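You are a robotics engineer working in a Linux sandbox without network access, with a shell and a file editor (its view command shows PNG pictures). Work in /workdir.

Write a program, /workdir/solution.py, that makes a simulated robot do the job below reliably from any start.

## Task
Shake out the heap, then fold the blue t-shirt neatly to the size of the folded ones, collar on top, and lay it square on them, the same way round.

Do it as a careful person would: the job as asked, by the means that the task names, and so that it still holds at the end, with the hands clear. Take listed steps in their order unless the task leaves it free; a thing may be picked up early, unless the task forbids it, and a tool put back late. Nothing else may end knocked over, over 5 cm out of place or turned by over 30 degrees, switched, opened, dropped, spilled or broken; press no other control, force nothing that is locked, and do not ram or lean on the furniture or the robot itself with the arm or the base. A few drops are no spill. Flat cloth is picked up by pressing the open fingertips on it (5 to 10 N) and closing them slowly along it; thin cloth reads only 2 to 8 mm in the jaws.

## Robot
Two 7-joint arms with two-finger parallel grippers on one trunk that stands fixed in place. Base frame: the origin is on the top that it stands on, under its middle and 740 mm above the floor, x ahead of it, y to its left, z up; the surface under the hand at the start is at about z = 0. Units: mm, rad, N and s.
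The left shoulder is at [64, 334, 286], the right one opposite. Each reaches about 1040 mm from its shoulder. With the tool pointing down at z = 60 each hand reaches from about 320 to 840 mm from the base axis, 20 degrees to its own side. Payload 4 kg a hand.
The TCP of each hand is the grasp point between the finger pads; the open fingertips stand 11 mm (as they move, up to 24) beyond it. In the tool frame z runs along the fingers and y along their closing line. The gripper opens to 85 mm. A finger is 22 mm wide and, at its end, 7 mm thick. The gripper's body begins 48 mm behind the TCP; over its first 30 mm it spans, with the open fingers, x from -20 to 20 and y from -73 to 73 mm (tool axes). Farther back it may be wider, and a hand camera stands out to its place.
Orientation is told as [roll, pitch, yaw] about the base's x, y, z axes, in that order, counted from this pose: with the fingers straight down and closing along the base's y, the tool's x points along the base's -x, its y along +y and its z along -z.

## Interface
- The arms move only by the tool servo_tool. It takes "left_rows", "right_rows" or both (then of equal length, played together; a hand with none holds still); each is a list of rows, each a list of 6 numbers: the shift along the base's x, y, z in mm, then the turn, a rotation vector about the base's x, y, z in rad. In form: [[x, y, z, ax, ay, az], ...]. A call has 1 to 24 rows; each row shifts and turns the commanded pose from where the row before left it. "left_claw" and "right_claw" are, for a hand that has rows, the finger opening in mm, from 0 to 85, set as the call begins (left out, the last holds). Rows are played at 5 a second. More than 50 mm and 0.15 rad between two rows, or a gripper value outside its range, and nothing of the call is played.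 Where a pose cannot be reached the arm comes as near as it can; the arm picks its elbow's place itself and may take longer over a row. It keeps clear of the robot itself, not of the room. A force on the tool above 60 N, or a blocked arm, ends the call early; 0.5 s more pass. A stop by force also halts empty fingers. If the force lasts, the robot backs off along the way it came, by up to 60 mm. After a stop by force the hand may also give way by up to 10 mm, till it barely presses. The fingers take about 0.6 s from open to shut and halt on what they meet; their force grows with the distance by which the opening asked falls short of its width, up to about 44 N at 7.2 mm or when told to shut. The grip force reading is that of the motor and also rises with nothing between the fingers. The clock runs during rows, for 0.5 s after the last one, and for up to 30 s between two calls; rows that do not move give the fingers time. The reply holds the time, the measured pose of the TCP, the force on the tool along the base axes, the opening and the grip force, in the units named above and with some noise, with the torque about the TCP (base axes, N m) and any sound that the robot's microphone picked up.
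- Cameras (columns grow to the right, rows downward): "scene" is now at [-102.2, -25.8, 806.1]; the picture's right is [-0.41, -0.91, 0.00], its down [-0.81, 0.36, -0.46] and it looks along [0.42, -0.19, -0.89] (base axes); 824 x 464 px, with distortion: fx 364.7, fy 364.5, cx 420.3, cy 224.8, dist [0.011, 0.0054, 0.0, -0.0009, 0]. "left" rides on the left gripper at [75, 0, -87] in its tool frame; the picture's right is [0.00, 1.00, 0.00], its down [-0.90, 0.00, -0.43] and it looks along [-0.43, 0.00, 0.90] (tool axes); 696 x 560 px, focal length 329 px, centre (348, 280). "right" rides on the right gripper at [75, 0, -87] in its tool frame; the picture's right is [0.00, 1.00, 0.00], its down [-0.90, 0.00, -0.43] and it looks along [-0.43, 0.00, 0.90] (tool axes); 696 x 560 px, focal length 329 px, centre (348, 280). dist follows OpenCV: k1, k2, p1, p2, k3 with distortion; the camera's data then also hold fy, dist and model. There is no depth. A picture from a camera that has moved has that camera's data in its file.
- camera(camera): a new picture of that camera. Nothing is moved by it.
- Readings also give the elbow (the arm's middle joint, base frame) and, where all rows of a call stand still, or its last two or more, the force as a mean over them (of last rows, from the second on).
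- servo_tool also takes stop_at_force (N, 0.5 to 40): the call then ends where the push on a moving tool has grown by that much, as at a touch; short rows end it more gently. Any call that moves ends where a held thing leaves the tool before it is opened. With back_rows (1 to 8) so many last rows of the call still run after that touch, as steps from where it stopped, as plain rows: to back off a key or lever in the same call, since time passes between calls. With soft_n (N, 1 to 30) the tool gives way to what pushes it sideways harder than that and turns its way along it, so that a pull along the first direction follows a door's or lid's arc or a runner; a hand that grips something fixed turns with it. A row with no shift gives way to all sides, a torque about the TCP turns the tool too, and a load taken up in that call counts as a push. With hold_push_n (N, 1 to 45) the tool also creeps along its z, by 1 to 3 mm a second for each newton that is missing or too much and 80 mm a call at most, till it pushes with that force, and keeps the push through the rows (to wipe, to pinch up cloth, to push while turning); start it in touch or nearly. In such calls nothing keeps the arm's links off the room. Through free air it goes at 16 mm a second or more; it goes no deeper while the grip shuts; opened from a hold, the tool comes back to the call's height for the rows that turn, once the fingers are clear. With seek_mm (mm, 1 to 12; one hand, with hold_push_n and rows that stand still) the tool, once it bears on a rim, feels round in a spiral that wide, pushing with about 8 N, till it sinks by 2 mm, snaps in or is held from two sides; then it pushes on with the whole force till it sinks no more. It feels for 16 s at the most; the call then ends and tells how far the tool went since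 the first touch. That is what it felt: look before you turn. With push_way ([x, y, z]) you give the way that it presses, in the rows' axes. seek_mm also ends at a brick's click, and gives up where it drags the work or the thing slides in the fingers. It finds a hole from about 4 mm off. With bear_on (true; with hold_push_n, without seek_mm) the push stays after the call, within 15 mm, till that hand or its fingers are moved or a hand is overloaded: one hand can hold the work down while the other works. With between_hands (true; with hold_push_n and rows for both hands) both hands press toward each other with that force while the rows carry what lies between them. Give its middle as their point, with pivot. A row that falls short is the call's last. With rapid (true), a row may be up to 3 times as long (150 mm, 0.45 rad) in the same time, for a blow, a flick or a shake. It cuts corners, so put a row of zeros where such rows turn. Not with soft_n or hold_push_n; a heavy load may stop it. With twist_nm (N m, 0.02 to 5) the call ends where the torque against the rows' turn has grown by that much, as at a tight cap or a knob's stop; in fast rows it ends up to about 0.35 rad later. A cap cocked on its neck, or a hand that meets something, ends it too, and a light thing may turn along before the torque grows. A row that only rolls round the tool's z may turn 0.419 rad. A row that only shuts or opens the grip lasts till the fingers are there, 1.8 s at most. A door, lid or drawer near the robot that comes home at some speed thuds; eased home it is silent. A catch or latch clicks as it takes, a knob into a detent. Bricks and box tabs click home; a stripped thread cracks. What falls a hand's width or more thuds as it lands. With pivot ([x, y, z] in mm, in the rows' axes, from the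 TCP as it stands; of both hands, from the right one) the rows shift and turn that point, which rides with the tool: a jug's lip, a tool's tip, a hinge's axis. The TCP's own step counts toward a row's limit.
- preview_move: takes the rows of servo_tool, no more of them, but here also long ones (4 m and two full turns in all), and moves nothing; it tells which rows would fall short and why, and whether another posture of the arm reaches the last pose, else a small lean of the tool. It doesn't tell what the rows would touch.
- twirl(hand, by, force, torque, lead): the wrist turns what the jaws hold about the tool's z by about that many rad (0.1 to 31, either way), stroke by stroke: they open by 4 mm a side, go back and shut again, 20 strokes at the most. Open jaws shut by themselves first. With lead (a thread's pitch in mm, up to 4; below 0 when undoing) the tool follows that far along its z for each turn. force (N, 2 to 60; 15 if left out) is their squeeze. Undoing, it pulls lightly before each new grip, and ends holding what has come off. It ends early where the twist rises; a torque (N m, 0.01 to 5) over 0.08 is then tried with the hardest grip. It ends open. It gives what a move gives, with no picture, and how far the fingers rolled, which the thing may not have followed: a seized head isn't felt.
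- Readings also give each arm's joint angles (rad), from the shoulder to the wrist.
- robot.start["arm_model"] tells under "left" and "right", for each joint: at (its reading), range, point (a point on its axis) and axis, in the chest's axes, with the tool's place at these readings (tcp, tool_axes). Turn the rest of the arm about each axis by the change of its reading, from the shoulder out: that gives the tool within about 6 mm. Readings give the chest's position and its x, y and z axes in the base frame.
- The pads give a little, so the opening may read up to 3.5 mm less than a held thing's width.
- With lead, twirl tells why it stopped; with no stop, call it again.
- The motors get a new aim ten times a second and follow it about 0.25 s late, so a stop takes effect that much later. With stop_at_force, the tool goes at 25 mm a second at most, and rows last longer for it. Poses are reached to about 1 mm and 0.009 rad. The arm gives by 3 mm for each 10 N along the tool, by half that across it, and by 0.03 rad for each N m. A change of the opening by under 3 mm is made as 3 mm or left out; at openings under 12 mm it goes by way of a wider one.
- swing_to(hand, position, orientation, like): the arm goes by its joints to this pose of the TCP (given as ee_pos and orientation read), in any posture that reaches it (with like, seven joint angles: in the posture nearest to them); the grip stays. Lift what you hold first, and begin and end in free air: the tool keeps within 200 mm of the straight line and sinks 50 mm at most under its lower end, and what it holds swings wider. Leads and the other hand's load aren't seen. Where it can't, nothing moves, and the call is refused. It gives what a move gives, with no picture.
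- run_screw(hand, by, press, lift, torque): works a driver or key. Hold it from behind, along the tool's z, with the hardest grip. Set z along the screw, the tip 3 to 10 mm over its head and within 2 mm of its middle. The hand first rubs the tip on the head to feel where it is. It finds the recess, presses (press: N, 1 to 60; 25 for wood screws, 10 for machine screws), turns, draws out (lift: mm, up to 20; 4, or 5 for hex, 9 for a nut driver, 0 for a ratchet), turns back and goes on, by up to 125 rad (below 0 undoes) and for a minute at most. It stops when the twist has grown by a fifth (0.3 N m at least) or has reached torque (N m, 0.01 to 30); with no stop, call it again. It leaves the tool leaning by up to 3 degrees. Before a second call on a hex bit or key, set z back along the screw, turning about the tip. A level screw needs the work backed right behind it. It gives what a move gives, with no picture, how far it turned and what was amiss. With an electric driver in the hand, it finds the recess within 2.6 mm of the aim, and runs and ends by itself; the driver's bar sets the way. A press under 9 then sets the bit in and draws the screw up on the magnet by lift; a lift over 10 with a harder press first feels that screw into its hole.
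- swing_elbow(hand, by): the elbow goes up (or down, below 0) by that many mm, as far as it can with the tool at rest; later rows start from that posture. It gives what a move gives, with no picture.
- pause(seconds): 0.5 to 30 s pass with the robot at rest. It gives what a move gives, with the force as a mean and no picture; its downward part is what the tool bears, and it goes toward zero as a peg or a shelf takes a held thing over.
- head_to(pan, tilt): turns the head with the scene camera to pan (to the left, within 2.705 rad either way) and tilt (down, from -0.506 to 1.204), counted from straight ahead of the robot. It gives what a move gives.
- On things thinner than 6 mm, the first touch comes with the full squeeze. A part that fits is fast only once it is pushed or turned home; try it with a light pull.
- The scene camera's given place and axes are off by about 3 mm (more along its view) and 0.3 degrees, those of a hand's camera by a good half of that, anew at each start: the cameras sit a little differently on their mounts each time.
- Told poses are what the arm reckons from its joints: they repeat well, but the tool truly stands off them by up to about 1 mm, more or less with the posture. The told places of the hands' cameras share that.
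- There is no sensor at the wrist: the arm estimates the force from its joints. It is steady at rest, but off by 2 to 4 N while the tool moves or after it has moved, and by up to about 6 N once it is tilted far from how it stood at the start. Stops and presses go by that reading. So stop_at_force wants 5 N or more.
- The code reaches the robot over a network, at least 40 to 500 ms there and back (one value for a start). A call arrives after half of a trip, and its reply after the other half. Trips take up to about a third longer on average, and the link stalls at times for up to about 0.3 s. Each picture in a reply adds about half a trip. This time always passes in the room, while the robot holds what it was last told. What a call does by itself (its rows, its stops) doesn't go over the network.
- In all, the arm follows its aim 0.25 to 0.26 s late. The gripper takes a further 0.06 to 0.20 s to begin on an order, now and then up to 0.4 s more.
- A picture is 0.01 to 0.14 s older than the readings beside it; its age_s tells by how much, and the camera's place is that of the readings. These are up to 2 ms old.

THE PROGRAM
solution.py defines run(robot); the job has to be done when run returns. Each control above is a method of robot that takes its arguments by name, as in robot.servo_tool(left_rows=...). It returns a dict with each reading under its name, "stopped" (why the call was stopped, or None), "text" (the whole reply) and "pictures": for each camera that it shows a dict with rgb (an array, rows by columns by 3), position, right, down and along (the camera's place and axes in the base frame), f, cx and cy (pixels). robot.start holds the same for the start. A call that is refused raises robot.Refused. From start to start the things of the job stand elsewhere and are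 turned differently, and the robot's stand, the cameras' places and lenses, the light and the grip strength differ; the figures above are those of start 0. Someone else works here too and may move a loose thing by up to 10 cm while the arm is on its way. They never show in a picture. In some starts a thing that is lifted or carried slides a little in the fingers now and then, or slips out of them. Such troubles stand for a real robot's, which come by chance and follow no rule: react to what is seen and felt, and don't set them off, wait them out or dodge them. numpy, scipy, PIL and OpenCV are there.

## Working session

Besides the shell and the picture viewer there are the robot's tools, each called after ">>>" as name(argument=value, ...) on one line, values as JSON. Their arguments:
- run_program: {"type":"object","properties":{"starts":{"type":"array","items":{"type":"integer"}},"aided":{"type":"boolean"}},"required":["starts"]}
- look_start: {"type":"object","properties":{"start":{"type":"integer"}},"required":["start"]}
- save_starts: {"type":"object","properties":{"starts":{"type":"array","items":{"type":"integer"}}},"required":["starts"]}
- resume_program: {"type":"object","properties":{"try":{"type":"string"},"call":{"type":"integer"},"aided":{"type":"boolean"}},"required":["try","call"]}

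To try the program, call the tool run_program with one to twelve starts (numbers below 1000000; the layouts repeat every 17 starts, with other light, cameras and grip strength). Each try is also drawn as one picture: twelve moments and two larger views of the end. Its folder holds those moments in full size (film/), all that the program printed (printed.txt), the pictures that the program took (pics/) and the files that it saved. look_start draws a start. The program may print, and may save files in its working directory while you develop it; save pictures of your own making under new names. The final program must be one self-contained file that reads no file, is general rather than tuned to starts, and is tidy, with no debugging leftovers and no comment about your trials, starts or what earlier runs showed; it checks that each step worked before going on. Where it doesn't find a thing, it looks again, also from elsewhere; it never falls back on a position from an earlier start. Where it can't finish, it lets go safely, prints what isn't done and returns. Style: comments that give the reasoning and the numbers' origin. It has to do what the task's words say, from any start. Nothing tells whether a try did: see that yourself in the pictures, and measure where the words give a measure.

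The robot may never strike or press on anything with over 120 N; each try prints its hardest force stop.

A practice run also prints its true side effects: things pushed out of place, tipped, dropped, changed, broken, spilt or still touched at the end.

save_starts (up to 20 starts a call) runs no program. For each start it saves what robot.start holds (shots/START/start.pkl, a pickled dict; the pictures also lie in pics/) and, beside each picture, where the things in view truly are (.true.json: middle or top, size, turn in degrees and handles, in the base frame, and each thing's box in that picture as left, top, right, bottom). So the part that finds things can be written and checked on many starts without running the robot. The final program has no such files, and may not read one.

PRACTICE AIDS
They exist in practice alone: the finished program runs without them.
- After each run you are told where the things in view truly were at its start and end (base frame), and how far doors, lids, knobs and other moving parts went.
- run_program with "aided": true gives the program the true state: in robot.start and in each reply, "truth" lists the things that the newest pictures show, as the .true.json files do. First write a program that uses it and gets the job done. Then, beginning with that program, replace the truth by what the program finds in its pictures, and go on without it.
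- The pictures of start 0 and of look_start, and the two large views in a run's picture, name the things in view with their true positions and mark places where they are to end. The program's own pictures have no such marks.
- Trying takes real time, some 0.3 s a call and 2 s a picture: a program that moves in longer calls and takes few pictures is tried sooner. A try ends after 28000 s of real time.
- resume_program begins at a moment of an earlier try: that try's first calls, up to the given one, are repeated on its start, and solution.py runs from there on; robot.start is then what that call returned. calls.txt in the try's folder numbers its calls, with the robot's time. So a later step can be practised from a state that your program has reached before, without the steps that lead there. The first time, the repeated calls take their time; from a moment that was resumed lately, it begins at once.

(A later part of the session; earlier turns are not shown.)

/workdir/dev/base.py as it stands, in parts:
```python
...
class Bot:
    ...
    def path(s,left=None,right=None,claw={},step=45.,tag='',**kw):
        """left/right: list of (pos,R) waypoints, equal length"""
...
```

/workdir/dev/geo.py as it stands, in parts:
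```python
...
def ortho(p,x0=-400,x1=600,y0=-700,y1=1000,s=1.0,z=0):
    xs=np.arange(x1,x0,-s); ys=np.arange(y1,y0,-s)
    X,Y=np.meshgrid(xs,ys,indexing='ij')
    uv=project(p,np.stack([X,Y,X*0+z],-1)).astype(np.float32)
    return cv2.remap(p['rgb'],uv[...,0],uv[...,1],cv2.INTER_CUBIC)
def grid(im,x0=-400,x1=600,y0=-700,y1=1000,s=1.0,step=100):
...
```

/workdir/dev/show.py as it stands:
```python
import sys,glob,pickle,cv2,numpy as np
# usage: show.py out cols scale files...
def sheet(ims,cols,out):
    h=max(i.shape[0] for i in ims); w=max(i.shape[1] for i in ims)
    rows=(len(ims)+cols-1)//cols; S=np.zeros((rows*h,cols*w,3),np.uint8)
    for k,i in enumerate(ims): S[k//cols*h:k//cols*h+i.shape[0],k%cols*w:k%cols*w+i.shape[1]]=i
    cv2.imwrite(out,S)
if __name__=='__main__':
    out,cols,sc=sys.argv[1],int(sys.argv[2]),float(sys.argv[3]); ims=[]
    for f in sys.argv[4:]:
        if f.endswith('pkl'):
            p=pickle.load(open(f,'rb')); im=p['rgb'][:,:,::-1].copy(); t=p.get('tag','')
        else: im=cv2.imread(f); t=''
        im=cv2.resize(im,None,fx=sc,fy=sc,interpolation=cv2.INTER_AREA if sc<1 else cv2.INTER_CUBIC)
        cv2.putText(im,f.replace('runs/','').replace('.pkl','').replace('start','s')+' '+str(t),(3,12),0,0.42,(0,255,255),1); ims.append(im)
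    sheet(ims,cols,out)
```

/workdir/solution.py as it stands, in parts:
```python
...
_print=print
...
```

View /workdir/start0/pics/000_scene.png

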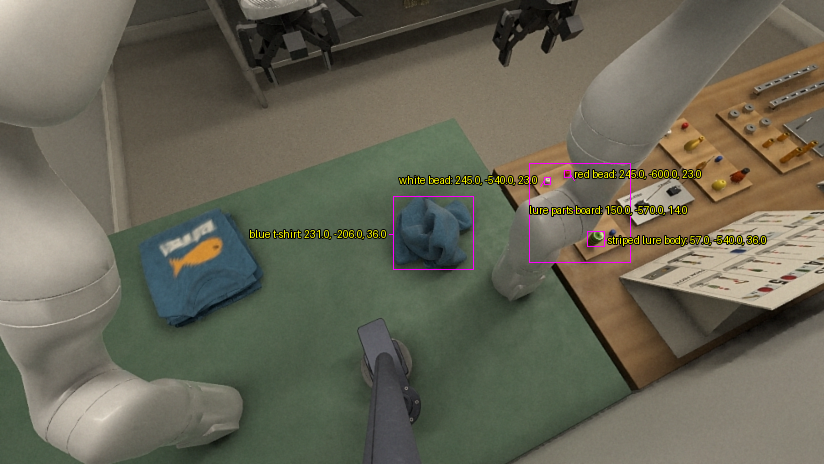

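```bash
cd /workdir; cat dev/e4.py; cat runs/006_start0/calls.txt | cut -c1-150 | tail -30; ls runs/006_start0 runs/007_start0 runs/009_start0 runs/010_start0; cat shots/0/pics/000_scene.true.json | head -80
```

```text
def run(robot):
    b=Bot(robot)
    RH={'left':frame([0.45,-0.87,-0.2],[0,0,1]),'right':frame([0.45,0.87,-0.2],[0,0,1])}
    RG={'left':frame([0,-1,-0.15],[0,0,1]),'right':frame([0,1,-0.15],[0,0,1])}
    hold,free='right','left'
    b.go(hold,[410,-100,820])
    def take(free,k):
        C=np.array(b.truth['own_corners']); P=C[k]+[0,0,18]
        b.go(free,P-130*RG[free][:,2],RG[free],claw=85)
        b.snap(free,'pre')
        C=np.array(b.truth['own_corners']); P=C[k]+[0,0,18]
        b.go(free,P+3*RG[free][:,2])
        b.grip(free,0)
        b.snap(free,'got')
        assert b.last[free+'_opening']>0.5
    take('left',2)
    b.path(left=[([420,130,560],RG['left'])],right=[([420,-290,560],RG['right'])])
    b.snap('scene','both')
    for k in range(4):
        b.path(left=[([420,140+10*k,560],RG['left'])],right=[([420,-300-10*k,560],RG['right'])])
        b.snap('scene','both')
        if b.last['left_ft_force'][1]-b.last['right_ft_force'][1]<-8: break
    b.snap('left'); b.snap('right')
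10 32.2 s servo_tool
11 32.5 s camera
12 32.9 s camera
13 35.3 s servo_tool
14 35.6 s camera
15 37.3 s servo_tool
16 39.7 s servo_tool
17 40.0 s camera
18 42.4 s servo_tool
19 45.7 s servo_tool
20 48.8 s servo_tool
21 49.1 s camera
22 50.4 s servo_tool
23 53.5 s servo_tool
24 53.8 s camera
25 55.3 s servo_tool
26 58.2 s servo_tool
27 58.5 s camera
28 61.1 s servo_tool
29 61.5 s camera
30 62.6 s servo_tool
31 62.9 s camera
32 64.0 s servo_tool
33 64.3 s camera
34 65.4 s servo_tool
35 65.7 s camera
36 66.9 s servo_tool
37 67.2 s camera
38 67.8 s camera
39 68.2 s camera
runs/006_start0:
calls.txt
film
film.png
log.txt
p01_left.pkl
p02_left.pkl
p03_scene.pkl
p04_scene.pkl
p05_scene.pkl
p06_scene.pkl
p07_scene.pkl
p08_left.pkl
p09_right.pkl
pics
printed.txt
solution.py

runs/007_start0:
calls.txt
film
film.png
log.txt
p01_scene.pkl
p02_right.pkl
p03_right.pkl
p04_right.pkl
p05_scene.pkl
p06_scene.pkl
pics
printed.txt
solution.py

runs/009_start0:
calls.txt
film
film.png
log.txt
p01_scene.pkl
p02_left.pkl
p03_right.pkl
p04_scene.pkl
pics
printed.txt
solution.py

runs/010_start0:
calls.txt
film
film.png
log.txt
p01_scene.pkl
p02_scene.pkl
p03_scene.pkl
p04_scene.pkl
p05_scene.pkl
p06_scene.pkl
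p07_left.pkl
p08_right.pkl
pics
printed.txt
solution.py
{"time_s": 0.0, "things": [{"name": "blue t-shirt", "centre": [231.0, -206.0, 36.0], "corners": [[341.0, -209.0, 2.0], [203.0, -99.0, 8.0], [142.0, -247.0, 10.0], [273.0, -320.0, 5.0]], "top_z": 127.0, "own_corners": [[226.0, -132.0, 1.0], [256.0, -178.0, 2.0], [241.0, -306.0, 1.0], [162.0, -161.0, 5.0]], "lies_open": 0.17, "neck": [223.0, -239.0, 52.0], "box": [393, 196, 473, 269]}, {"name": "white bead", "centre": [245.0, -540.0, 23.0], "size": [15.0, 13.0, 14.0], "yaw": 90.0, "tilt": 0, "foot_top_z": [16.0, 30.0], "box": [544, 177, 550, 184]}, {"name": "red bead", "centre": [245.0, -600.0, 23.0], "size": [15.0, 13.0, 14.0], "yaw": 90.0, "tilt": 0, "foot_top_z": [16.0, 30.0], "box": [564, 170, 570, 177]}, {"name": "lure propeller", "centre": [183.0, -570.0, 26.0], "size": [54.0, 12.0, 12.0], "yaw": 90.0, "tilt": 0, "foot_top_z": [20.0, 32.0]}, {"name": "lure parts board", "centre": [150.0, -570.0, 14.0], "size": [125.0, 250.0, 28.0], "yaw": 90.0, "tilt": 0, "foot_top_z": [0.0, 28.0], "box": [529, 163, 630, 262]}, {"name": "striped lure body", "centre": [57.0, -540.0, 36.0], "size": [26.0, 26.0, 48.0], "yaw": 90.0, "tilt": 0, "foot_top_z": [12.0, 60.0], "box": [587, 231, 604, 246]}]}
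```

```bash
cd /workdir; python3 dev/show.py pics/a.png 2 1.0 runs/006_start0/p07_scene.pkl runs/007_start0/p06_scene.pkl runs/009_start0/p01_scene.pkl runs/010_start0/p06_scene.pkl; python3 - <<'E'
import sys,pickle,cv2
sys.path.insert(0,'dev')
from geo import *
s=pickle.load(open('shots/0/start.pkl','rb'))
p=s['pictures']['scene']
im=grid(ortho(p,150,550,50,450,0.5,41),150,550,50,450,0.5)
cv2.imwrite('pics/b.png',im[:,:,::-1])
E
```

```text
(no output)
```

View /workdir/pics/a.png

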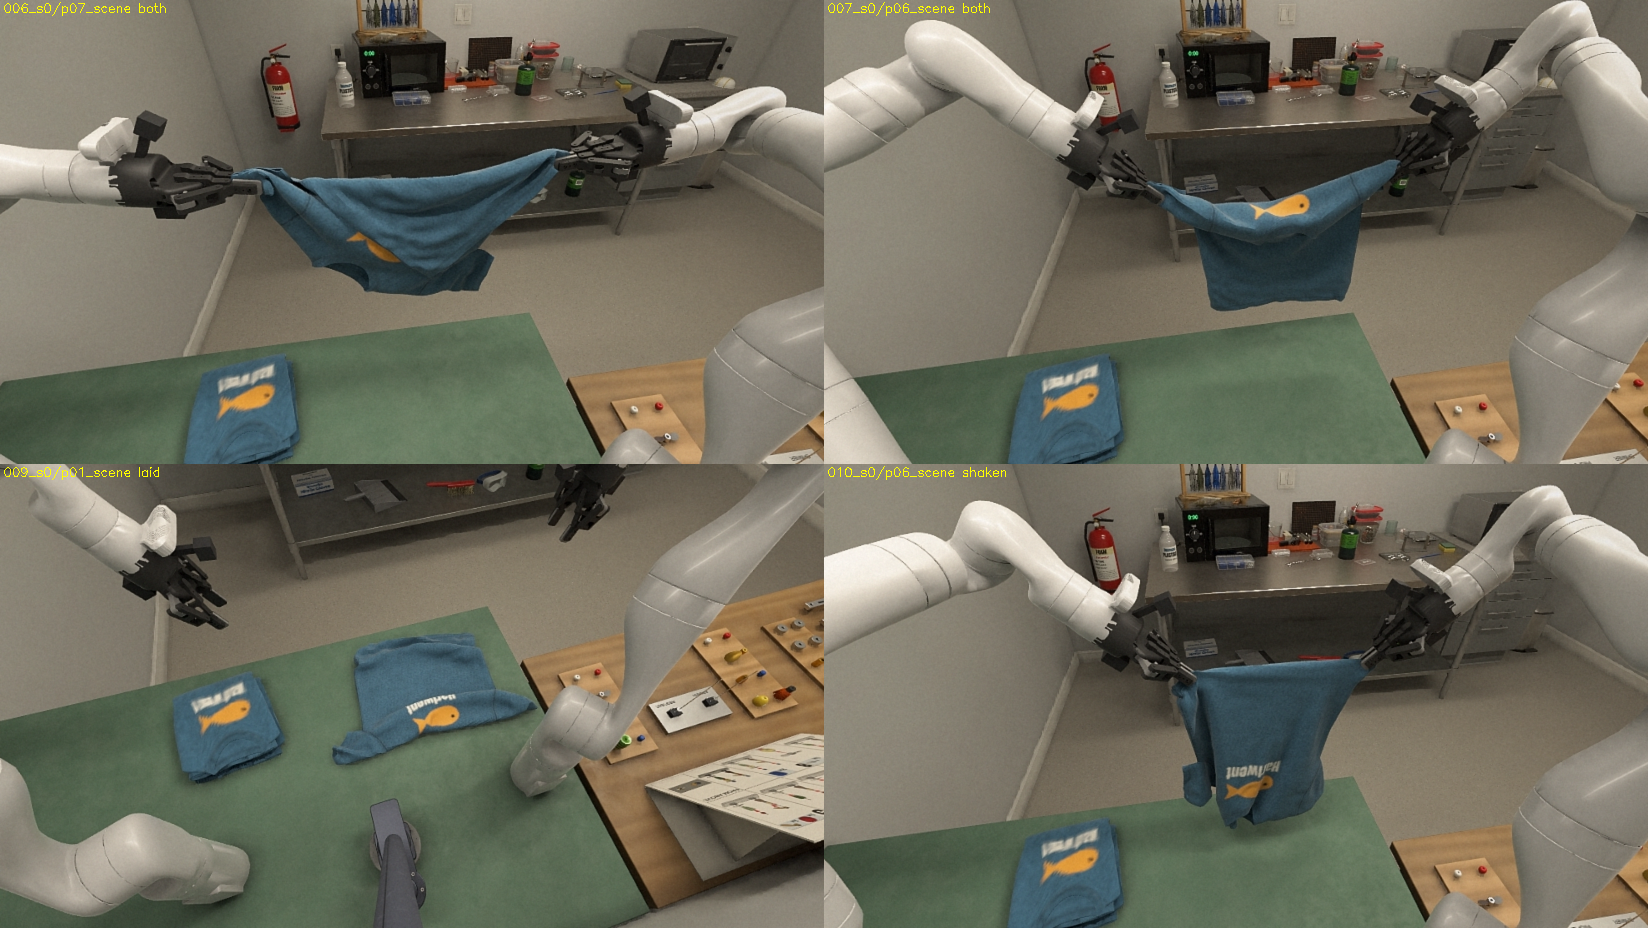

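View /workdir/pics/b.png

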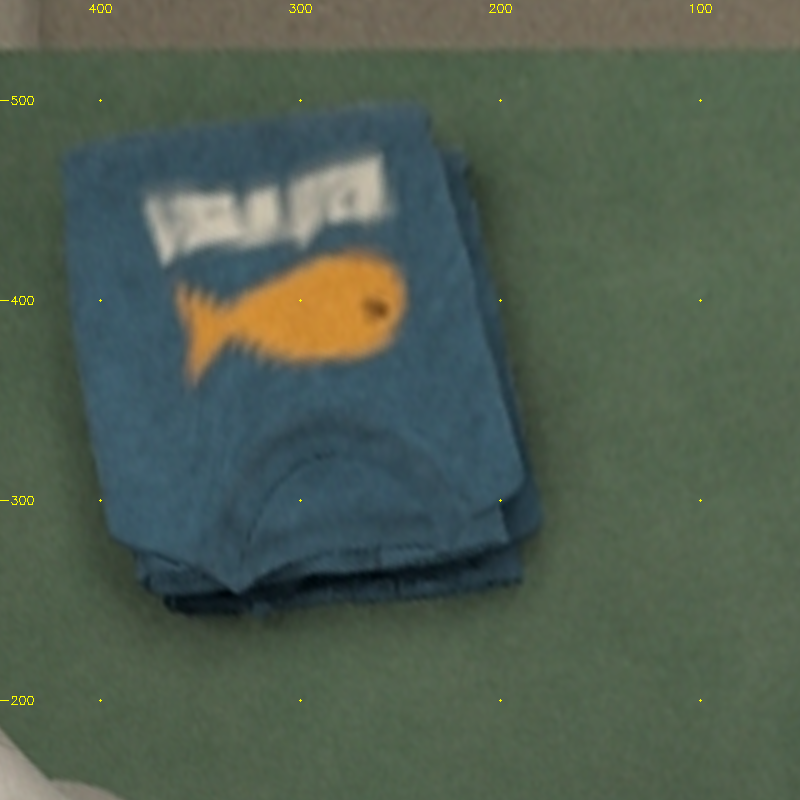

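```bash
mkdir -p /workdir/src && cd /workdir && cat > src/a_core.py <<'E'
import cv2
import numpy as np
from scipy import ndimage
from scipy.spatial.transform import Rotation

HANDS = ('left', 'right')
OTHER = {'left': 'right', 'right': 'left'}
SIDE = {'left': 1.0, 'right': -1.0}
UP = np.array([0.0, 0.0, 1.0])
LEVEL_TOOL = np.diag([-1.0, 1.0, -1.0])
ELBOW_UP = [-0.5, 0.5, -0.5, 1.5, -0.3, 1.3, 1.6]
EMPTY = 0.6


class Trouble(Exception):
    """A step did not work; the shirt has to be put down and looked at again."""


def unit(v):
    v = np.asarray(v, float)
    return v / np.linalg.norm(v)


def at(xy, z):
    return np.array([xy[0], xy[1], z], float)


def frame(fingers, camera):
    z = unit(fingers)
    x = unit(np.asarray(camera, float) - z * np.dot(camera, z))
    return np.stack([x, np.cross(z, x), z], 1)


def heading(angle):
    return np.array([np.cos(angle), np.sin(angle)])


def downward(azimuth, tilt=0.0):
    """Fingers down, camera on the side of azimuth, wrist leaning away from that side (degrees)."""
    side = at(heading(np.radians(azimuth)), 0)
    return frame(np.sin(np.radians(tilt)) * side - np.cos(np.radians(tilt)) * UP, side)


def inward(hand, tilt):
    return downward(-90 * SIDE[hand], tilt)


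class Arms:
    def __init__(self, robot):
        self.robot = robot
        self.last = robot.start
        self.aim = {h: self.pose(h) for h in HANDS}
        self.holding = set()

    def pose(self, hand):
        turn = Rotation.from_euler('xyz', self.last[hand + '_orientation']).as_matrix()
        return np.array(self.last[hand + '_ee_pos'], float), turn @ LEVEL_TOOL

    def place(self, hand):
        return self.pose(hand)[0]

    def has_cloth(self, hand):
        return self.last[hand + '_opening'] > EMPTY

    def check_hold(self):
        for hand in self.holding:
            if not self.has_cloth(hand):
                raise Trouble(f'the cloth left the {hand} hand')

    def rows(self, paths, step, turn):
        now = {}
        for hand in paths:
            (p, r), (q, s) = self.pose(hand), self.aim[hand]
            near = np.linalg.norm(p - q) < 4 and Rotation.from_matrix(r @ s.T).magnitude() < 0.03
            now[hand] = (q, s) if near else (p, r)
        rows = {hand: [] for hand in paths}
        for poses in zip(*paths.values()):
            legs = {}
            for hand, (p, r) in zip(paths, poses):
                p, r = np.asarray(p, float), now[hand][1] if r is None else r
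                legs[hand] = np.r_[p - now[hand][0], Rotation.from_matrix(r @ now[hand][1].T).as_rotvec()]
                now[hand] = (p, r)
            count = max(max(np.linalg.norm(d[:3]) / step, np.linalg.norm(d[3:]) / turn) for d in legs.values())
            count = max(1, int(np.ceil(count)))
            for hand in paths:
                rows[hand] += [(legs[hand] / count).tolist()] * count
        return rows, now

    def move(self, paths, claw=None, step=45.0, turn=0.14, slack=12.0, **options):
        rows, ends = self.rows(paths, step, turn)
        self.aim.update(ends)
        if claw is not None:
            options.update({hand + '_claw': claw for hand in paths})
        for first in range(0, len(next(iter(rows.values()))), 24):
            part = {hand + '_rows': rows[hand][first:first + 24] for hand in paths}
            self.last = self.robot.servo_tool(**part, **options)
            if self.last['stopped']:
                raise Trouble(f'a move was stopped: {self.last["stopped"]}')
            self.check_hold()
        for hand in paths:
            if np.linalg.norm(self.place(hand) - ends[hand][0]) > slack:
                raise Trouble(f'the {hand} hand fell short of {ends[hand][0].round()}')

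    def go(self, hand, place, turn=None, **options):
        self.move({hand: [(place, turn)]}, **options)

    def still(self, hands, count, claw=None, **options):
        options.update({hand + '_rows': [[0.0] * 6] * count for hand in hands})
        if claw is not None:
            options.update({hand + '_claw': claw for hand in hands})
        self.last = self.robot.servo_tool(**options)

    def close(self, hand):
        self.still([hand], 1, claw=0)
        if self.has_cloth(hand):
            self.holding.add(hand)
        return hand in self.holding

    def open(self, hands, claw):
        self.holding -= set(hands)
        self.still(hands, 1, claw=claw)

    def wait(self, seconds):
        self.last = self.robot.pause(seconds=seconds)
        self.check_hold()

    def swing(self, hand, place, turn):
        angles = Rotation.from_matrix(turn @ LEVEL_TOOL).as_euler('xyz')
        self.last = self.robot.swing_to(hand=hand, position=[float(v) for v in place],
                                        orientation=angles.tolist(), like=ELBOW_UP)
        self.aim[hand] = (np.asarray(place, float), turn)


def disc(radius):
    return cv2.getStructuringElement(cv2.MORPH_ELLIPSE, (2 * radius + 1, 2 * radius + 1))


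def opened(mask, radius):
    return cv2.morphologyEx(mask.astype(np.uint8), cv2.MORPH_OPEN, disc(radius)) > 0


def closed(mask, radius):
    return cv2.morphologyEx(mask.astype(np.uint8), cv2.MORPH_CLOSE, disc(radius)) > 0


def blobs(mask, least):
    labels, count = ndimage.label(mask)
    sizes = np.bincount(labels.ravel())[1:]
    return [labels == k + 1 for k in np.argsort(-sizes) if sizes[k] >= least]


TABLE_HUE = np.array([0.21, -0.175])
SHIRT_STEP = np.array([0.18, 0.355])


class View:
    def __init__(self, picture, table_hue):
        self.picture = picture
        self.origin = np.array(picture['position'], float)
        self.axes = np.array([picture['right'], picture['down'], picture['along']], float)
        light = np.log(cv2.GaussianBlur(picture['rgb'].astype(np.float32), (0, 0), 1.0) + 4)
        self.light = light.mean(2)
        self.hue = np.stack([light[..., 1] - light[..., 0], light[..., 2] - light[..., 1]], -1)
        self.shade(table_hue)

    def shade(self, table_hue):
        green, blue = np.moveaxis(self.hue - table_hue.astype(np.float32), -1, 0)
        self.blue = np.minimum(green + blue - SHIRT_STEP.sum() / 2, np.minimum(green + 0.04, blue - 0.1) * 2)
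        self.table = (np.abs(green) < 0.11) & (np.abs(blue) < 0.12)

    def pixels(self, points):
        p = self.picture
        x, y, depth = np.moveaxis((points - self.origin) @ self.axes.T, -1, 0)
        x, y = x / np.maximum(depth, 1.0), y / np.maximum(depth, 1.0)
        if p.get('dist') is not None:
            k1, k2, p1, p2, k3 = p['dist']
            r = np.minimum(x * x + y * y, 4.0)
            k = 1 + r * (k1 + r * (k2 + r * k3))
            x, y = x * k + 2 * p1 * x * y + p2 * (r + 2 * x * x), y * k + p1 * (r + 2 * y * y) + 2 * p2 * x * y
        u = np.where(depth > 1, p['cx'] + p['f'] * x, -1e4)
        return u, p['cy'] + p.get('fy', p['f']) * y, depth

    def sample(self, image, points, outside):
        u, v, _ = self.pixels(points)
        return ndimage.map_coordinates(image.astype(np.float32), [v, u], order=1, cval=outside)

    def plan(self, image, z=0.0, outside=0.0):
        return self.sample(image, np.dstack([PLAN, np.full(PLAN.shape[:2], z)]), outside)

    def off_cloth(self, points):
        cloth = ndimage.binary_fill_holes(closed(opened(self.blue > 0, 1), 2))
        gap = self.sample(ndimage.distance_transform_edt(~cloth), points, 1e3)
        return gap * self.pixels(points)[2] / self.picture['f']


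CELL = 2.0
CORNER = np.array([-60.0, -640.0])
PLAN = CORNER + CELL * np.moveaxis(np.mgrid[0:400, 0:720], 0, -1)


def cells(points):
    return np.moveaxis((np.asarray(points) - CORNER) / CELL, -1, 0)


def lookup(plan, points, outside=0.0):
    return ndimage.map_coordinates(plan.astype(np.float32), cells(points), order=1, cval=outside)


class Eyes:
    def __init__(self, robot):
        self.robot = robot
        self.table_hue = {}
        self.head = None

    def look(self, camera):
        picture = self.robot.camera(camera=camera)['pictures'][camera]
        return View(picture, self.table_hue.get(camera, TABLE_HUE))

    def scene(self, pan, tilt):
        if self.head != (pan, tilt):
            self.robot.head_to(pan=pan, tilt=tilt)
            self.head = (pan, tilt)
        return self.look('scene')

    def calibrate(self, camera, view):
        for _ in range(3):
            table = opened(view.table, 3)
            if table.mean() < 0.02:
                return
            self.table_hue[camera] = np.median(view.hue[table], 0)
            view.shade(self.table_hue[camera])


E
cat > src/b_job.py <<'E'
AT_TABLE = (-0.2, 1.05)
AT_HANGING = (-0.15, 0.65)
PARK = {'left': np.array([470.0, 330.0, 330.0]), 'right': np.array([470.0, -500.0, 330.0])}


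def box_of(mask):
    (x, y), (a, b), angle = cv2.minAreaRect(PLAN[mask].astype(np.float32))
    return np.array([x, y]), np.array([a, b]), np.radians(angle)


class Job:
    def __init__(self, robot):
        self.robot = robot
        self.arms = Arms(robot)
        self.eyes = Eyes(robot)

    def park(self):
        self.arms.move({h: [(PARK[h], inward(h, 20))] for h in HANDS})

    def survey(self):
        for hand in HANDS:
            self.arms.swing(hand, PARK[hand], inward(hand, 20))
            self.eyes.calibrate(hand, self.eyes.look(hand))
        view = self.eyes.scene(*AT_TABLE)
        self.eyes.calibrate('scene', view)
        top = blobs(opened(view.plan(view.table) > 0.5, 3), 5000)[0]
        x, y = PLAN[..., 0], PLAN[..., 1]
        self.far = np.percentile(np.where(top, x, -1e3).max(0)[top.any(0)], 70)
        self.right = np.percentile(np.where(top, y, 1e3).min(1)[top.any(1)], 30)
        things = blobs(self.cloth_plan(view, 25), 2500)
        fill = [t.sum() * CELL ** 2 / box_of(t)[1].prod() for t in things]
        self.pile = things[int(np.argmax(fill))]
        print('table', self.far, self.right, 'fill', fill, [box_of(t) for t in things])

    def cloth_plan(self, view, z):
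        blue = opened(view.plan(view.blue, z, -1) > 0, 2)
        return ndimage.binary_fill_holes(closed(blue, 3)) & (PLAN[..., 1] > self.right - 60) & (PLAN[..., 0] < self.far + 80)

    def middle(self):
        return (self.right + PLAN[self.pile][:, 1].min()) / 2

    def find_heap(self):
        view = self.eyes.scene(*AT_TABLE)
        cloth = self.cloth_plan(view, 50)
        heap = blobs(opened(cloth & ~ndimage.binary_dilation(self.pile, iterations=12), 4), 1000)[0]
        depth = ndimage.distance_transform_edt(heap)
        return PLAN[depth > 0.8 * depth.max()].mean(0)

    def pick_heap(self):
        arms, hand = self.arms, 'left'
        turn = frame([0.1, -0.5, -0.85], UP)
        spot = self.find_heap()
        arms.go(hand, at(spot, 100) - 200 * turn[:, 2], turn, claw=50)
        for z in (100, 65, 35):
            arms.go(hand, at(spot, z), claw=50)
            if arms.close(hand):
                arms.go(hand, at(spot, 250))
                return hand
            arms.open([hand], 50)
        raise Trouble('the fingers closed on nothing')

    def hang_pose(self, hand):
        return np.array([min(400.0, self.far - 120), -100.0, 800.0]), frame([0.45, -0.87 * SIDE[hand], -0.2], UP)

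    def shake(self, way):
        rows = [(k * np.r_[way, 0, 0, 0]).tolist() for k in (-1, 0, 1, 0, -1, 0, 1, 0)]
        self.arms.last = self.robot.servo_tool(rapid=True, **{h + '_rows': rows for h in self.arms.holding})
        self.arms.check_hold()

    def lowest_tip(self, views, top):
        grid = np.moveaxis(np.mgrid[-170:171:5, -170:171:5, -680:-150:4], 0, -1) + top
        points = grid.reshape(-1, 3)
        for view, margin in views:
            points = points[view.off_cloth(points) < margin]
        if len(points) < 50:
            raise Trouble('the hanging shirt is not seen')
        low = np.sort(points[:, 2])[5]
        lowest = points[points[:, 2] <= low + 4]
        seed = lowest[np.argmin(np.linalg.norm(lowest - lowest.mean(0), axis=1))]
        tip = points[(points[:, 2] < low + 22) & (np.linalg.norm(points[:, :2] - seed[:2], axis=1) < 45)]
        print('tip', tip.mean(0).round(), low, 'spread', np.ptp(tip, axis=0), len(tip))
        return at(tip.mean(0), low)

    def take_lowest(self, holder):
        arms, eyes, free = self.arms, self.eyes, OTHER[holder]
        top = arms.place(holder)
        turn = frame([0, -SIDE[free], -0.15], UP)
        way = turn[:, 2]
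        view = eyes.scene(*AT_HANGING)
        sheet = np.moveaxis(np.mgrid[0:1, -100:101:5, -680:-150:4], 0, -1).reshape(-1, 3) + top
        seen = sheet[view.off_cloth(sheet) < 1]
        if len(seen) < 20:
            raise Trouble('the hanging shirt is not seen')
        guess = at(top, max(np.sort(seen[:, 2])[3] + 20, 300))
        arms.go(free, guess - 190 * way + [110, 0, -75], turn, claw=85)
        views = [(eyes.look(free), 3), (eyes.scene(*AT_HANGING), 10)]
        tip = self.lowest_tip(views, top)
        arms.go(free, tip - 140 * way)
        views.insert(0, (eyes.look(free), 3))
        tip = self.lowest_tip(views, top)
        grasp = tip + 18 * UP + 4 * way
        arms.move({free: [(grasp - 90 * way, None), (grasp, None)]}, step=30)
        if not arms.close(free):
            raise Trouble('missed the tip')
        return top[2] - tip[2]

    def hand_over(self, old, length):
        arms, new = self.arms, OTHER[old]
        top, turn = self.hang_pose(new)
        level = at(top, 620)
        aside = level + [0, SIDE[old] * max(0.7 * length, 200), 0]
        arms.move({new: [(level, None)], old: [(aside, frame([0, -SIDE[old], -0.5], UP))]})
        arms.open([old], 85)
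        arms.go(old, aside + [30, SIDE[old] * 90, 0])
        arms.move({new: [(top, turn)], old: [(at(top, 420) + [60, SIDE[old] * 300, 0], frame([0, -SIDE[old], -0.15], UP))]})

    def shake_out(self):
        holder = self.pick_heap()
        self.arms.go(holder, *self.hang_pose(holder))
        for count in range(5):
            self.shake([0, 0, 90])
            length = self.take_lowest(holder)
            print('length', length)
            if count and length > 465:
                return length
            self.hand_over(holder, length)
            holder = OTHER[holder]
        raise Trouble('the shirt stays tangled')

    def stretch(self, most):
        arms = self.arms
        way = unit(arms.place('left') - arms.place('right'))

        def pull():
            return (np.array(arms.last['right_mean force']) - arms.last['left_mean force']) @ way / 2
        arms.still(HANDS, 3)
        slack = pull()
        while np.linalg.norm(arms.place('left') - arms.place('right')) < most:
            arms.move({h: [(arms.aim[h][0] + 6 * SIDE[h] * way, None)] * 4 for h in HANDS})
            print('stretch', np.linalg.norm(arms.place('left') - arms.place('right')), pull() - slack)
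            if pull() - slack > 2.5:
                break
        return np.linalg.norm(arms.place('left') - arms.place('right'))

    def lay_diagonal(self, length):
        arms = self.arms
        y = min(self.middle(), PLAN[self.pile][:, 1].min() - 20 - length / 2)

        def both(stations, span):
            return {h: [([x, y + SIDE[h] * span / 2, z], inward(h, tilt)) for x, z, tilt in stations] for h in HANDS}
        arms.move(both([(420, 520, 60)], length - 60))
        span = self.stretch(length + 20) - 12
        arms.move(both([(420, 520, 60)], span))
        self.shake([0, 0, 70])
        self.eyes.scene(*AT_HANGING)
        end = self.far - 15
        arms.move(both([(250, 480, 45), (220, 340, 45), (end - 210, 230, 45), (end, 45, 45)], span))
        arms.open(HANDS, 60)
        arms.move(both([(end, 130, 45)], span + 140))
        self.park()
        self.eyes.scene(*AT_TABLE)


def run(robot):
    job = Job(robot)
    job.survey()
    length = job.shake_out()
    job.lay_diagonal(length)
E
cat > dev/tail.py <<'E'

# ---------------- development wrapper ----------------
import time as _time, pickle as _pickle, base64 as _b64, traceback as _tb, zlib as _zlib
_LOG=open('log.txt','w',buffering=1); _print=print; _T0=_time.time()
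np.set_printoptions(precision=1,suppress=True,linewidth=200)
def print(*a): _print(*a,file=_LOG)
class Proxy:
    def __init__(s,r,n0): s._r=r; s.start=r.start; s.Refused=r.Refused; s.n=n0; s.truth=None; s.last=r.start; s.stage=''
    def __getattr__(s,name):
        f=getattr(s._r,name)
        def call(**kw):
            s.n+=1
            try: rep=f(**kw)
            except s.Refused as e:
                print('#%d'%s.n,name,'REFUSED',e); raise
            if 'left_ee_pos' in rep: s.last=rep
            nrows=max([len(v) for k,v in kw.items() if k.endswith('_rows')]+[0])
            print('#%d'%s.n,name,'t',rep.get('time_s'),'real %.0f'%(_time.time()-_T0),{k:(v if not isinstance(v,list) else np.round(v,2).tolist()) for k,v in kw.items() if not k.endswith('_rows')},nrows,'STOP %s'%rep['stopped'] if rep.get('stopped') else '')
            for h in('left','right'):
                if h+'_ee_pos' in rep and (h+'_rows' in kw or kw.get('hand')==h): print('     ',h[0],rep[h+'_ee_pos'],'F',rep.get(h+'_mean force') or rep[h+'_ft_force'],'op',rep[h+'_opening'],rep[h+'_grip_force'],np.round(rep[h+'_joint angles'],1).tolist())
            for l in rep['text'].split('\n'):
                if not l.startswith(('left_','right_','chest','head','time_s','truth','taken','left joints','right joints')) and l.strip(): print('      >>',l[:260])
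            for t in rep.get('truth') or []:
                if t['name']=='blue t-shirt':
                    s.truth=t
                    if name=='camera': print('      truth',t['own_corners'],t['neck'],t['lies_open'],t['top_z'])
            for c,p in (rep.get('pictures') or {}).items():
                _pickle.dump(dict(p,truth=s.truth,alltruth=rep.get('truth'),tag=s.stage,hands={h:(s.last[h+'_ee_pos'],s.last[h+'_orientation']) for h in('left','right')}),open('p%03d_%s.pkl'%(s.n,c),'wb'))
            return rep
        return call
def _state(job):
    return dict(job={k:v for k,v in job.__dict__.items() if k not in('robot','arms','eyes')},hue=job.eyes.table_hue,head=job.eyes.head,holding=job.arms.holding,aim=job.arms.aim)
def _wrap(name):
    f=getattr(Job,name)
    def g(self,*a,**k):
        r=self.robot; print('== %s @%d'%(name,r.n),[x for x in a if np.size(x)<5] if all(not isinstance(x,(dict,list,tuple)) for x in a) else ''); old=r.stage; r.stage=name
        try: open('s%03d_%s.st'%(r.n,name),'wb').write(_zlib.compress(_pickle.dumps(dict(_state(self),args=a,kw=k))))
        except Exception as e: print('no state',e)
        try: return f(self,*a,**k)
        finally: r.stage=old
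    setattr(Job,name,g)
for _n in STAGES:
    if hasattr(Job,_n): _wrap(_n)
_run=run
def run(robot):
    r=Proxy(robot,CALL0); job=None
    try:
        if STATE is None and 'experiment' not in globals(): _run(r)
        else:
            job=Job(r); st={}
            if STATE is not None:
                st=_pickle.loads(_zlib.decompress(_b64.b64decode(STATE)))
                job.__dict__.update(st['job']); job.eyes.table_hue=st['hue']; job.eyes.head=st['head']; job.arms.holding=st['holding']; job.arms.aim=st['aim']
            experiment(job,*st.get('args',()))
    except Exception:
        print(_tb.format_exc()); _print(_tb.format_exc()[-600:])
    if job is not None: open('s%03d_end.st'%r.n,'wb').write(_zlib.compress(_pickle.dumps(dict(_state(job),args=(),kw={}))))
    _print('calls',r.n,'t',r.last.get('time_s'),'real %.0f'%(_time.time()-_T0))
E
cat > dev/build.py <<'E'
import sys,glob,base64,re,os
# build.py [experiment.py] [state.st]
src=''.join(open(f).read() for f in sorted(glob.glob('/workdir/src/*.py')))
exp=''; state=None; call0=0
for a in sys.argv[1:]:
    if a.endswith('.py'): exp=open(a).read()
    if a.endswith('.st'): state=base64.b64encode(open(a,'rb').read()).decode(); call0=int(os.path.basename(a)[1:].split('_')[0])
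stages=open('/workdir/dev/stages.txt').read().split()
out=src+'\n'+exp+'\nSTAGES=%r\nSTATE=%r\nCALL0=%d\n'%(stages,state,call0)+open('/workdir/dev/tail.py').read()
if state is not None: out=out.replace("self.last = robot.start\n        self.aim = {h: self.pose(h) for h in HANDS}","self.last = robot.start if 'left_ee_pos' in robot.start else robot.pause(seconds=0.5)\n        self.aim = {h: self.pose(h) for h in HANDS}")
open('/workdir/solution.py','w').write(out); compile(out,'s','exec'); print('built, call',call0)
E
echo "survey pick_heap take_lowest hand_over lay_diagonal" > dev/stages.txt
python3 dev/build.py
python3 - <<'E'
import sys,pickle,cv2,numpy as np,time
src=''.join(open(f).read() for f in ['src/a_core.py','src/b_job.py'])
exec(src)
class R: pass
for k in range(17):
    s=pickle.load(open(f'shots/{k}/start.pkl','rb'))
    r=R(); r.start=s; j=Job(r)
    t=time.time()
    view=View(s['pictures']['scene'],TABLE_HUE); j.eyes.calibrate('scene',view)
    top = blobs(opened(view.plan(view.table) > 0.5, 3), 5000)[0]
    x, y = PLAN[..., 0], PLAN[..., 1]
    j.far = np.percentile(np.where(top, x, -1e3).max(0)[top.any(0)], 70)
    j.right = np.percentile(np.where(top, y, 1e3).min(1)[top.any(1)], 30)
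    things = blobs(j.cloth_plan(view, 25), 2500)
    fill = [round(t.sum() * CELL ** 2 / box_of(t)[1].prod(),2) for t in things]
    print(k,j.eyes.table_hue['scene'].round(2),j.far,j.right,fill,[(box_of(t)[0].round(),box_of(t)[1].round()) for t in things],round(time.time()-t,2), s['left_ee_pos'],s['right_ee_pos'])
E
```

```text
built, call 0
0 [ 0.17 -0.22] 558.0 -428.0 [np.float64(0.91), np.float64(0.78)] [(array([378., 308.]), array([258., 222.])), (array([ 236., -208.]), array([181., 185.]))] 0.1 [456.8, -53.1, 369.2] [366.9, -454.2, 339.6]
1 [ 0.18 -0.14] 560.0 -430.0 [np.float64(0.92), np.float64(0.67)] [(array([350., 192.]), array([253., 219.])), (array([ 240., -220.]), array([158., 223.]))] 0.07 [456.4, -59.2, 369.3] [420.2, -465.9, 275.0]
2 [ 0.25 -0.15] 562.0 -434.0 [np.float64(0.91), np.float64(0.76)] [(array([388., 295.]), array([226., 256.])), (array([ 242., -213.]), array([181., 187.]))] 0.07 [459.8, -2.4, 369.2] [422.8, -633.8, 317.1]
3 [ 0.11 -0.21] 498.0 -388.0 [np.float64(0.63), np.float64(0.67)] [(array([269., 372.]), array([216., 250.])), (array([ 182., -179.]), array([160., 224.]))] 0.07 [452.3, -82.1, 328.2] [348.9, -521.4, 359.1]
4 [ 0.2  -0.19] 552.0 -422.0 [np.float64(0.91), np.float64(0.76)] [(array([323., 264.]), array([224., 252.])), (array([ 233., -202.]), array([180., 185.]))] 0.07 [369.0, -73.9, 328.9] [420.4, -610.9, 279.9]
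5 [ 0.24 -0.14] 564.0 -428.0 [np.float64(0.91), np.float64(0.75)] [(array([380., 251.]), array([258., 222.])), (array([ 259., -197.]), array([169., 244.]))] 0.06 [541.0, -48.8, 296.4] [365.7, -476.4, 347.5]
6 [ 0.18 -0.18] 550.0 -434.0 [np.float64(0.92), np.float64(0.68)] [(array([309., 186.]), array([223., 248.])), (array([ 230., -226.]), array([158., 223.]))] 0.06 [453.8, -74.2, 368.7] [450.2, -512.0, 295.7]
7 [ 0.22 -0.17] 550.0 -426.0 [np.float64(0.91), np.float64(0.67)] [(array([325., 307.]), array([227., 250.])), (array([ 230., -221.]), array([161., 222.]))] 0.06 [458.7, -21.8, 369.1] [467.9, -571.9, 270.6]
8 [ 0.2  -0.15] 548.0 -436.0 [np.float64(0.92), np.float64(0.67)] [(array([315., 311.]), array([253., 224.])), (array([ 228., -228.]), array([162., 225.]))] 0.06 [460.1, -6.6, 369.2] [437.6, -489.4, 360.0]
9 [ 0.13 -0.22] 554.0 -428.0 [np.float64(0.91), np.float64(0.76)] [(array([331., 232.]), array([222., 252.])), (array([ 248., -199.]), array([161., 246.]))] 0.07 [452.0, -84.3, 259.3] [364.0, -509.2, 365.2]
10 [ 0.17 -0.23] 508.0 -374.0 [np.float64(0.92), np.float64(0.78)] [(array([333., 243.]), array([226., 250.])), (array([ 187., -156.]), array([181., 187.]))] 0.06 [457.9, -44.3, 369.3] [466.5, -513.7, 305.0]
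11 [ 0.2  -0.13] 550.0 -428.0 [np.float64(0.91), np.float64(0.76)] [(array([340., 308.]), array([226., 252.])), (array([ 245., -197.]), array([164., 243.]))] 0.06 [451.7, -86.1, 300.6] [416.0, -545.9, 277.2]
12 [ 0.19 -0.18] 556.0 -434.0 [np.float64(0.93), np.float64(0.75)] [(array([347., 234.]), array([250., 220.])), (array([ 253., -218.]), array([177., 229.]))] 0.07 [458.6, -33.5, 368.8] [368.6, -507.4, 342.3]
13 [ 0.17 -0.17] 554.0 -432.0 [np.float64(0.92), np.float64(0.69)] [(array([371., 289.]), array([222., 254.])), (array([ 235., -222.]), array([156., 222.]))] 0.07 [460.0, -13.7, 364.0] [432.2, -517.7, 315.3]
14 [ 0.26 -0.12] 554.0 -434.0 [np.float64(0.92), np.float64(0.77)] [(array([330., 265.]), array([219., 254.])), (array([ 235., -213.]), array([180., 186.]))] 0.07 [453.3, -75.5, 362.2] [355.9, -516.6, 351.3]
15 [ 0.18 -0.15] 562.0 -436.0 [np.float64(0.91), np.float64(0.75)] [(array([325., 275.]), array([227., 247.])), (array([ 262., -217.]), array([177., 230.]))] 0.07 [454.1, -72.7, 369.2] [378.3, -557.2, 362.1]
16 [ 0.21 -0.15] 558.0 -422.0 [np.float64(0.83), np.float64(0.67)] [(array([327., 214.]), array([227., 254.])), (array([ 234., -214.]), array([164., 226.]))] 0.06 [459.4, -16.5, 368.5] [403.9, -561.1, 279.7]
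```

>>> run_program(starts=[0,1,3,5,10,12], aided=true)

```text
start 0: the program ran to its end; ended at 116 s after 56 calls; force stops 0; side effects: none; picture: runs/012_start0/film.png
truly, at the start (base frame, mm): blue t-shirt middle [231.0, -206.0, 36.0], its own corners (two of the hem, then the upper outer ends) [[226.0, -132.0, 1.0], [256.0, -178.0, 2.0], [241.0, -306.0, 1.0], [162.0, -161.0, 5.0]], the middle of its top edge [223.0, -239.0, 52.0], 17% lying open; white bead middle [245.0, -540.0, 23.0], turned 90.0 degrees; red bead middle [245.0, -600.0, 23.0], turned 90.0 degrees; lure propeller middle [183.0, -570.0, 26.0], turned 90.0 degrees; lure parts board middle [150.0, -570.0, 14.0], turned 90.0 degrees; striped lure body middle [57.0, -540.0, 36.0], turned 90.0 degrees
truly, at the end (base frame, mm): blue t-shirt middle [482.0, -118.0, -1.0], its own corners (two of the hem, then the upper outer ends) [[395.0, -42.0, 2.0], [560.0, 125.0, -100.0], [281.0, 23.0, 10.0], [553.0, -392.0, 1.0]], the middle of its top edge [355.0, -254.0, 2.0], 60% lying open; folded blue t-shirt middle [379.0, 307.0, 31.0], turned 100.0 degrees; folded blue t-shirt middle [368.0, 295.0, 10.0], turned 98.0 degrees; white bead middle [245.0, -540.0, 23.0], turned 90.0 degrees; red bead middle [245.0, -600.0, 23.0], turned 90.0 degrees; lure propeller middle [183.0, -570.0, 26.0], turned 90.0 degrees
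calls 56 t 115.5 real 543

start 1: the program ran to its end; ended at 46 s after 22 calls; force stops 0; side effects: shop tee is still touched; picture: runs/012_start1/film.png
truly, at the start (base frame, mm): blue t-shirt middle [234.0, -219.0, 36.0], its own corners (two of the hem, then the upper outer ends) [[312.0, -222.0, 2.0], [232.0, -244.0, 5.0], [232.0, -120.0, 1.0], [295.0, -290.0, 2.0]], the middle of its top edge [148.0, -165.0, 5.0], 17% lying open; lure parts board middle [150.0, -570.0, 14.0], turned 90.0 degrees; lure propeller middle [120.0, -570.0, 26.0], turned 90.0 degrees; folded blue t-shirt middle [348.0, 193.0, 31.0], turned 99.0 degrees; striped lure body middle [57.0, -540.0, 36.0], turned 90.0 degrees; folded blue t-shirt middle [337.0, 181.0, 10.0], turned 97.0 degrees
truly, at the end (base frame, mm): blue t-shirt middle [421.0, -140.0, 666.0], its own corners (two of the hem, then the upper outer ends) [[414.0, -102.0, 613.0], [454.0, -137.0, 612.0], [354.0, -177.0, 525.0], [465.0, -73.0, 535.0]], the middle of its top edge [410.0, -228.0, 562.0], 12% lying open; folded blue t-shirt middle [348.0, 193.0, 31.0], turned 99.0 degrees; folded blue t-shirt middle [337.0, 181.0, 10.0], turned 97.0 degrees
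Traceback (most recent call last):
  File "solution.py", line 454, in run
    if STATE is None and 'experiment' not in globals(): _run(r)
                                                        ~~~~^^^
  File "solution.py", line 400, in run
    length = job.shake_out()
  File "solution.py", line 355, in shake_out
    length = self.take_lowest(holder)
  File "solution.py", line 445, in g
    try: return f(self,*a,**k)
                ~^^^^^^^^^^^^^
  File "solution.py", line 337, in take_lowest
    raise Trouble('missed the tip')
<run_path>.Trouble: missed the tip

calls 22 t 46.0 real 176

start 3: the program ran to its end; ended at 78 s after 38 calls; force stops 0; side effects: shop tee is still touched; picture: runs/012_start3/film.png
truly, at the start (base frame, mm): blue t-shirt middle [184.0, -169.0, 36.0], its own corners (two of the hem, then the upper outer ends) [[262.0, -172.0, 2.0], [182.0, -194.0, 5.0], [182.0, -70.0, 1.0], [245.0, -240.0, 2.0]], the middle of its top edge [98.0, -115.0, 5.0], 17% lying open; red bead middle [195.0, -550.0, 23.0], turned 90.0 degrees; white bead middle [195.0, -490.0, 23.0], turned 90.0 degrees; lure parts board middle [100.0, -520.0, 14.0], turned 90.0 degrees
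truly, at the end (base frame, mm): blue t-shirt middle [358.0, -128.0, 386.0], its own corners (two of the hem, then the upper outer ends) [[379.0, -92.0, 613.0], [386.0, -70.0, 417.0], [319.0, -98.0, 149.0], [376.0, -104.0, 302.0]], the middle of its top edge [383.0, -168.0, 202.0], 10% lying open
  ~~~~~~~~~~~~~~^^^^^^^^^^^^^^^^
  File "solution.py", line 445, in g
    try: return f(self,*a,**k)
                ~^^^^^^^^^^^^^
  File "solution.py", line 347, in hand_over
    arms.go(old, aside + [30, SIDE[old] * 90, 0])
    ~~~~~~~^^^^^^^^^^^^^^^^^^^^^^^^^^^^^^^^^^^^^^
  File "solution.py", line 105, in go
    self.move({hand: [(place, turn)]}, **options)
    ~~~~~~~~~^^^^^^^^^^^^^^^^^^^^^^^^^^^^^^^^^^^^
  File "solution.py", line 102, in move
    raise Trouble(f'the {hand} hand fell short of {ends[hand][0].round()}')
<run_path>.Trouble: the right hand fell short of [ 410. -501.  620.]

calls 38 t 77.8 real 336

start 5: the program ran to its end; ended at 97 s after 53 calls; force stops 0; side effects: none; picture: runs/012_start5/film.png
truly, at the start (base frame, mm): blue t-shirt middle [254.0, -202.0, 36.0], its own corners (two of the hem, then the upper outer ends) [[176.0, -198.0, 2.0], [256.0, -176.0, 5.0], [256.0, -300.0, 1.0], [193.0, -130.0, 2.0]], the middle of its top edge [340.0, -256.0, 5.0], 17% lying open; white bead middle [245.0, -540.0, 23.0], turned 90.0 degrees; red bead middle [245.0, -600.0, 23.0], turned 90.0 degrees; lure propeller middle [183.0, -570.0, 26.0], turned 90.0 degrees; lure parts board middle [150.0, -570.0, 14.0], turned 90.0 degrees; folded blue t-shirt middle [376.0, 249.0, 31.0], turned 101.0 degrees; striped lure body middle [57.0, -540.0, 36.0], turned 90.0 degrees; folded blue t-shirt middle [365.0, 237.0, 10.0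], turned 99.0 degrees
truly, at the end (base frame, mm): blue t-shirt middle [496.0, -187.0, 9.0], its own corners (two of the hem, then the upper outer ends) [[557.0, 122.0, 1.0], [375.0, -95.0, 2.0], [578.0, -425.0, -23.0], [320.0, -167.0, 3.0]], the middle of its top edge [510.0, -369.0, 2.0], 42% lying open; folded blue t-shirt middle [376.0, 249.0, 31.0], turned 101.0 degrees; folded blue t-shirt middle [365.0, 237.0, 10.0], turned 99.0 degrees; white bead middle [245.0, -540.0, 23.0], turned 90.0 degrees; red bead middle [245.0, -600.0, 23.0], turned 90.0 degrees; lure propeller middle [183.0, -570.0, 26.0], turned 90.0 degrees
calls 53 t 96.7 real 449

start 10: the program ran to its end; ended at 69 s after 38 calls; force stops 0; side effects: shop tee is still touched; picture: runs/012_start10/film.png
truly, at the start (base frame, mm): blue t-shirt middle [181.0, -156.0, 36.0], its own corners (two of the hem, then the upper outer ends) [[176.0, -82.0, 1.0], [206.0, -128.0, 2.0], [191.0, -256.0, 1.0], [112.0, -111.0, 5.0]], the middle of its top edge [173.0, -189.0, 52.0], 17% lying open
truly, at the end (base frame, mm): blue t-shirt middle [394.0, -82.0, 559.0], its own corners (two of the hem, then the upper outer ends) [[468.0, -129.0, 475.0], [441.0, -85.0, 302.0], [367.0, -104.0, 357.0], [386.0, -106.0, 783.0]], the middle of its top edge [348.0, -45.0, 610.0], 10% lying open
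Traceback (most recent call last):
  File "solution.py", line 454, in run
    if STATE is None and 'experiment' not in globals(): _run(r)
                                                        ~~~~^^^
  File "solution.py", line 400, in run
    length = job.shake_out()
  File "solution.py", line 355, in shake_out
    length = self.take_lowest(holder)
  File "solution.py", line 445, in g
    try: return f(self,*a,**k)
                ~^^^^^^^^^^^^^
  File "solution.py", line 337, in take_lowest
    raise Trouble('missed the tip')
<run_path>.Trouble: missed the tip

calls 38 t 69.0 real 302

start 12: the program ran to its end; ended at 44 s after 18 calls; force stops 0; side effects: shop tee is still touched; picture: runs/012_start12/film.png
truly, at the start (base frame, mm): blue t-shirt middle [257.0, -214.0, 36.0], its own corners (two of the hem, then the upper outer ends) [[262.0, -288.0, 1.0], [232.0, -242.0, 2.0], [247.0, -114.0, 1.0], [326.0, -259.0, 5.0]], the middle of its top edge [265.0, -181.0, 52.0], 17% lying open; white bead middle [245.0, -540.0, 23.0], turned 90.0 degrees; red bead middle [245.0, -600.0, 23.0], turned 90.0 degrees; lure propeller middle [183.0, -570.0, 26.0], turned 90.0 degrees; lure parts board middle [150.0, -570.0, 14.0], turned 90.0 degrees; striped lure body middle [57.0, -540.0, 36.0], turned 90.0 degrees
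truly, at the end (base frame, mm): blue t-shirt middle [419.0, -137.0, 607.0], its own corners (two of the hem, then the upper outer ends) [[420.0, -194.0, 383.0], [451.0, -152.0, 425.0], [408.0, -85.0, 613.0], [502.0, -147.0, 515.0]], the middle of its top edge [431.0, -69.0, 722.0], 10% lying open
TE is None and 'experiment' not in globals(): _run(r)
                                                        ~~~~^^^
  File "solution.py", line 400, in run
    length = job.shake_out()
  File "solution.py", line 355, in shake_out
    length = self.take_lowest(holder)
  File "solution.py", line 445, in g
    try: return f(self,*a,**k)
                ~^^^^^^^^^^^^^
  File "solution.py", line 330, in take_lowest
    tip = self.lowest_tip(views, top)
  File "solution.py", line 309, in lowest_tip
    raise Trouble('the hanging shirt is not seen')
<run_path>.Trouble: the hanging shirt is not seen

calls 18 t 43.6 real 151
```

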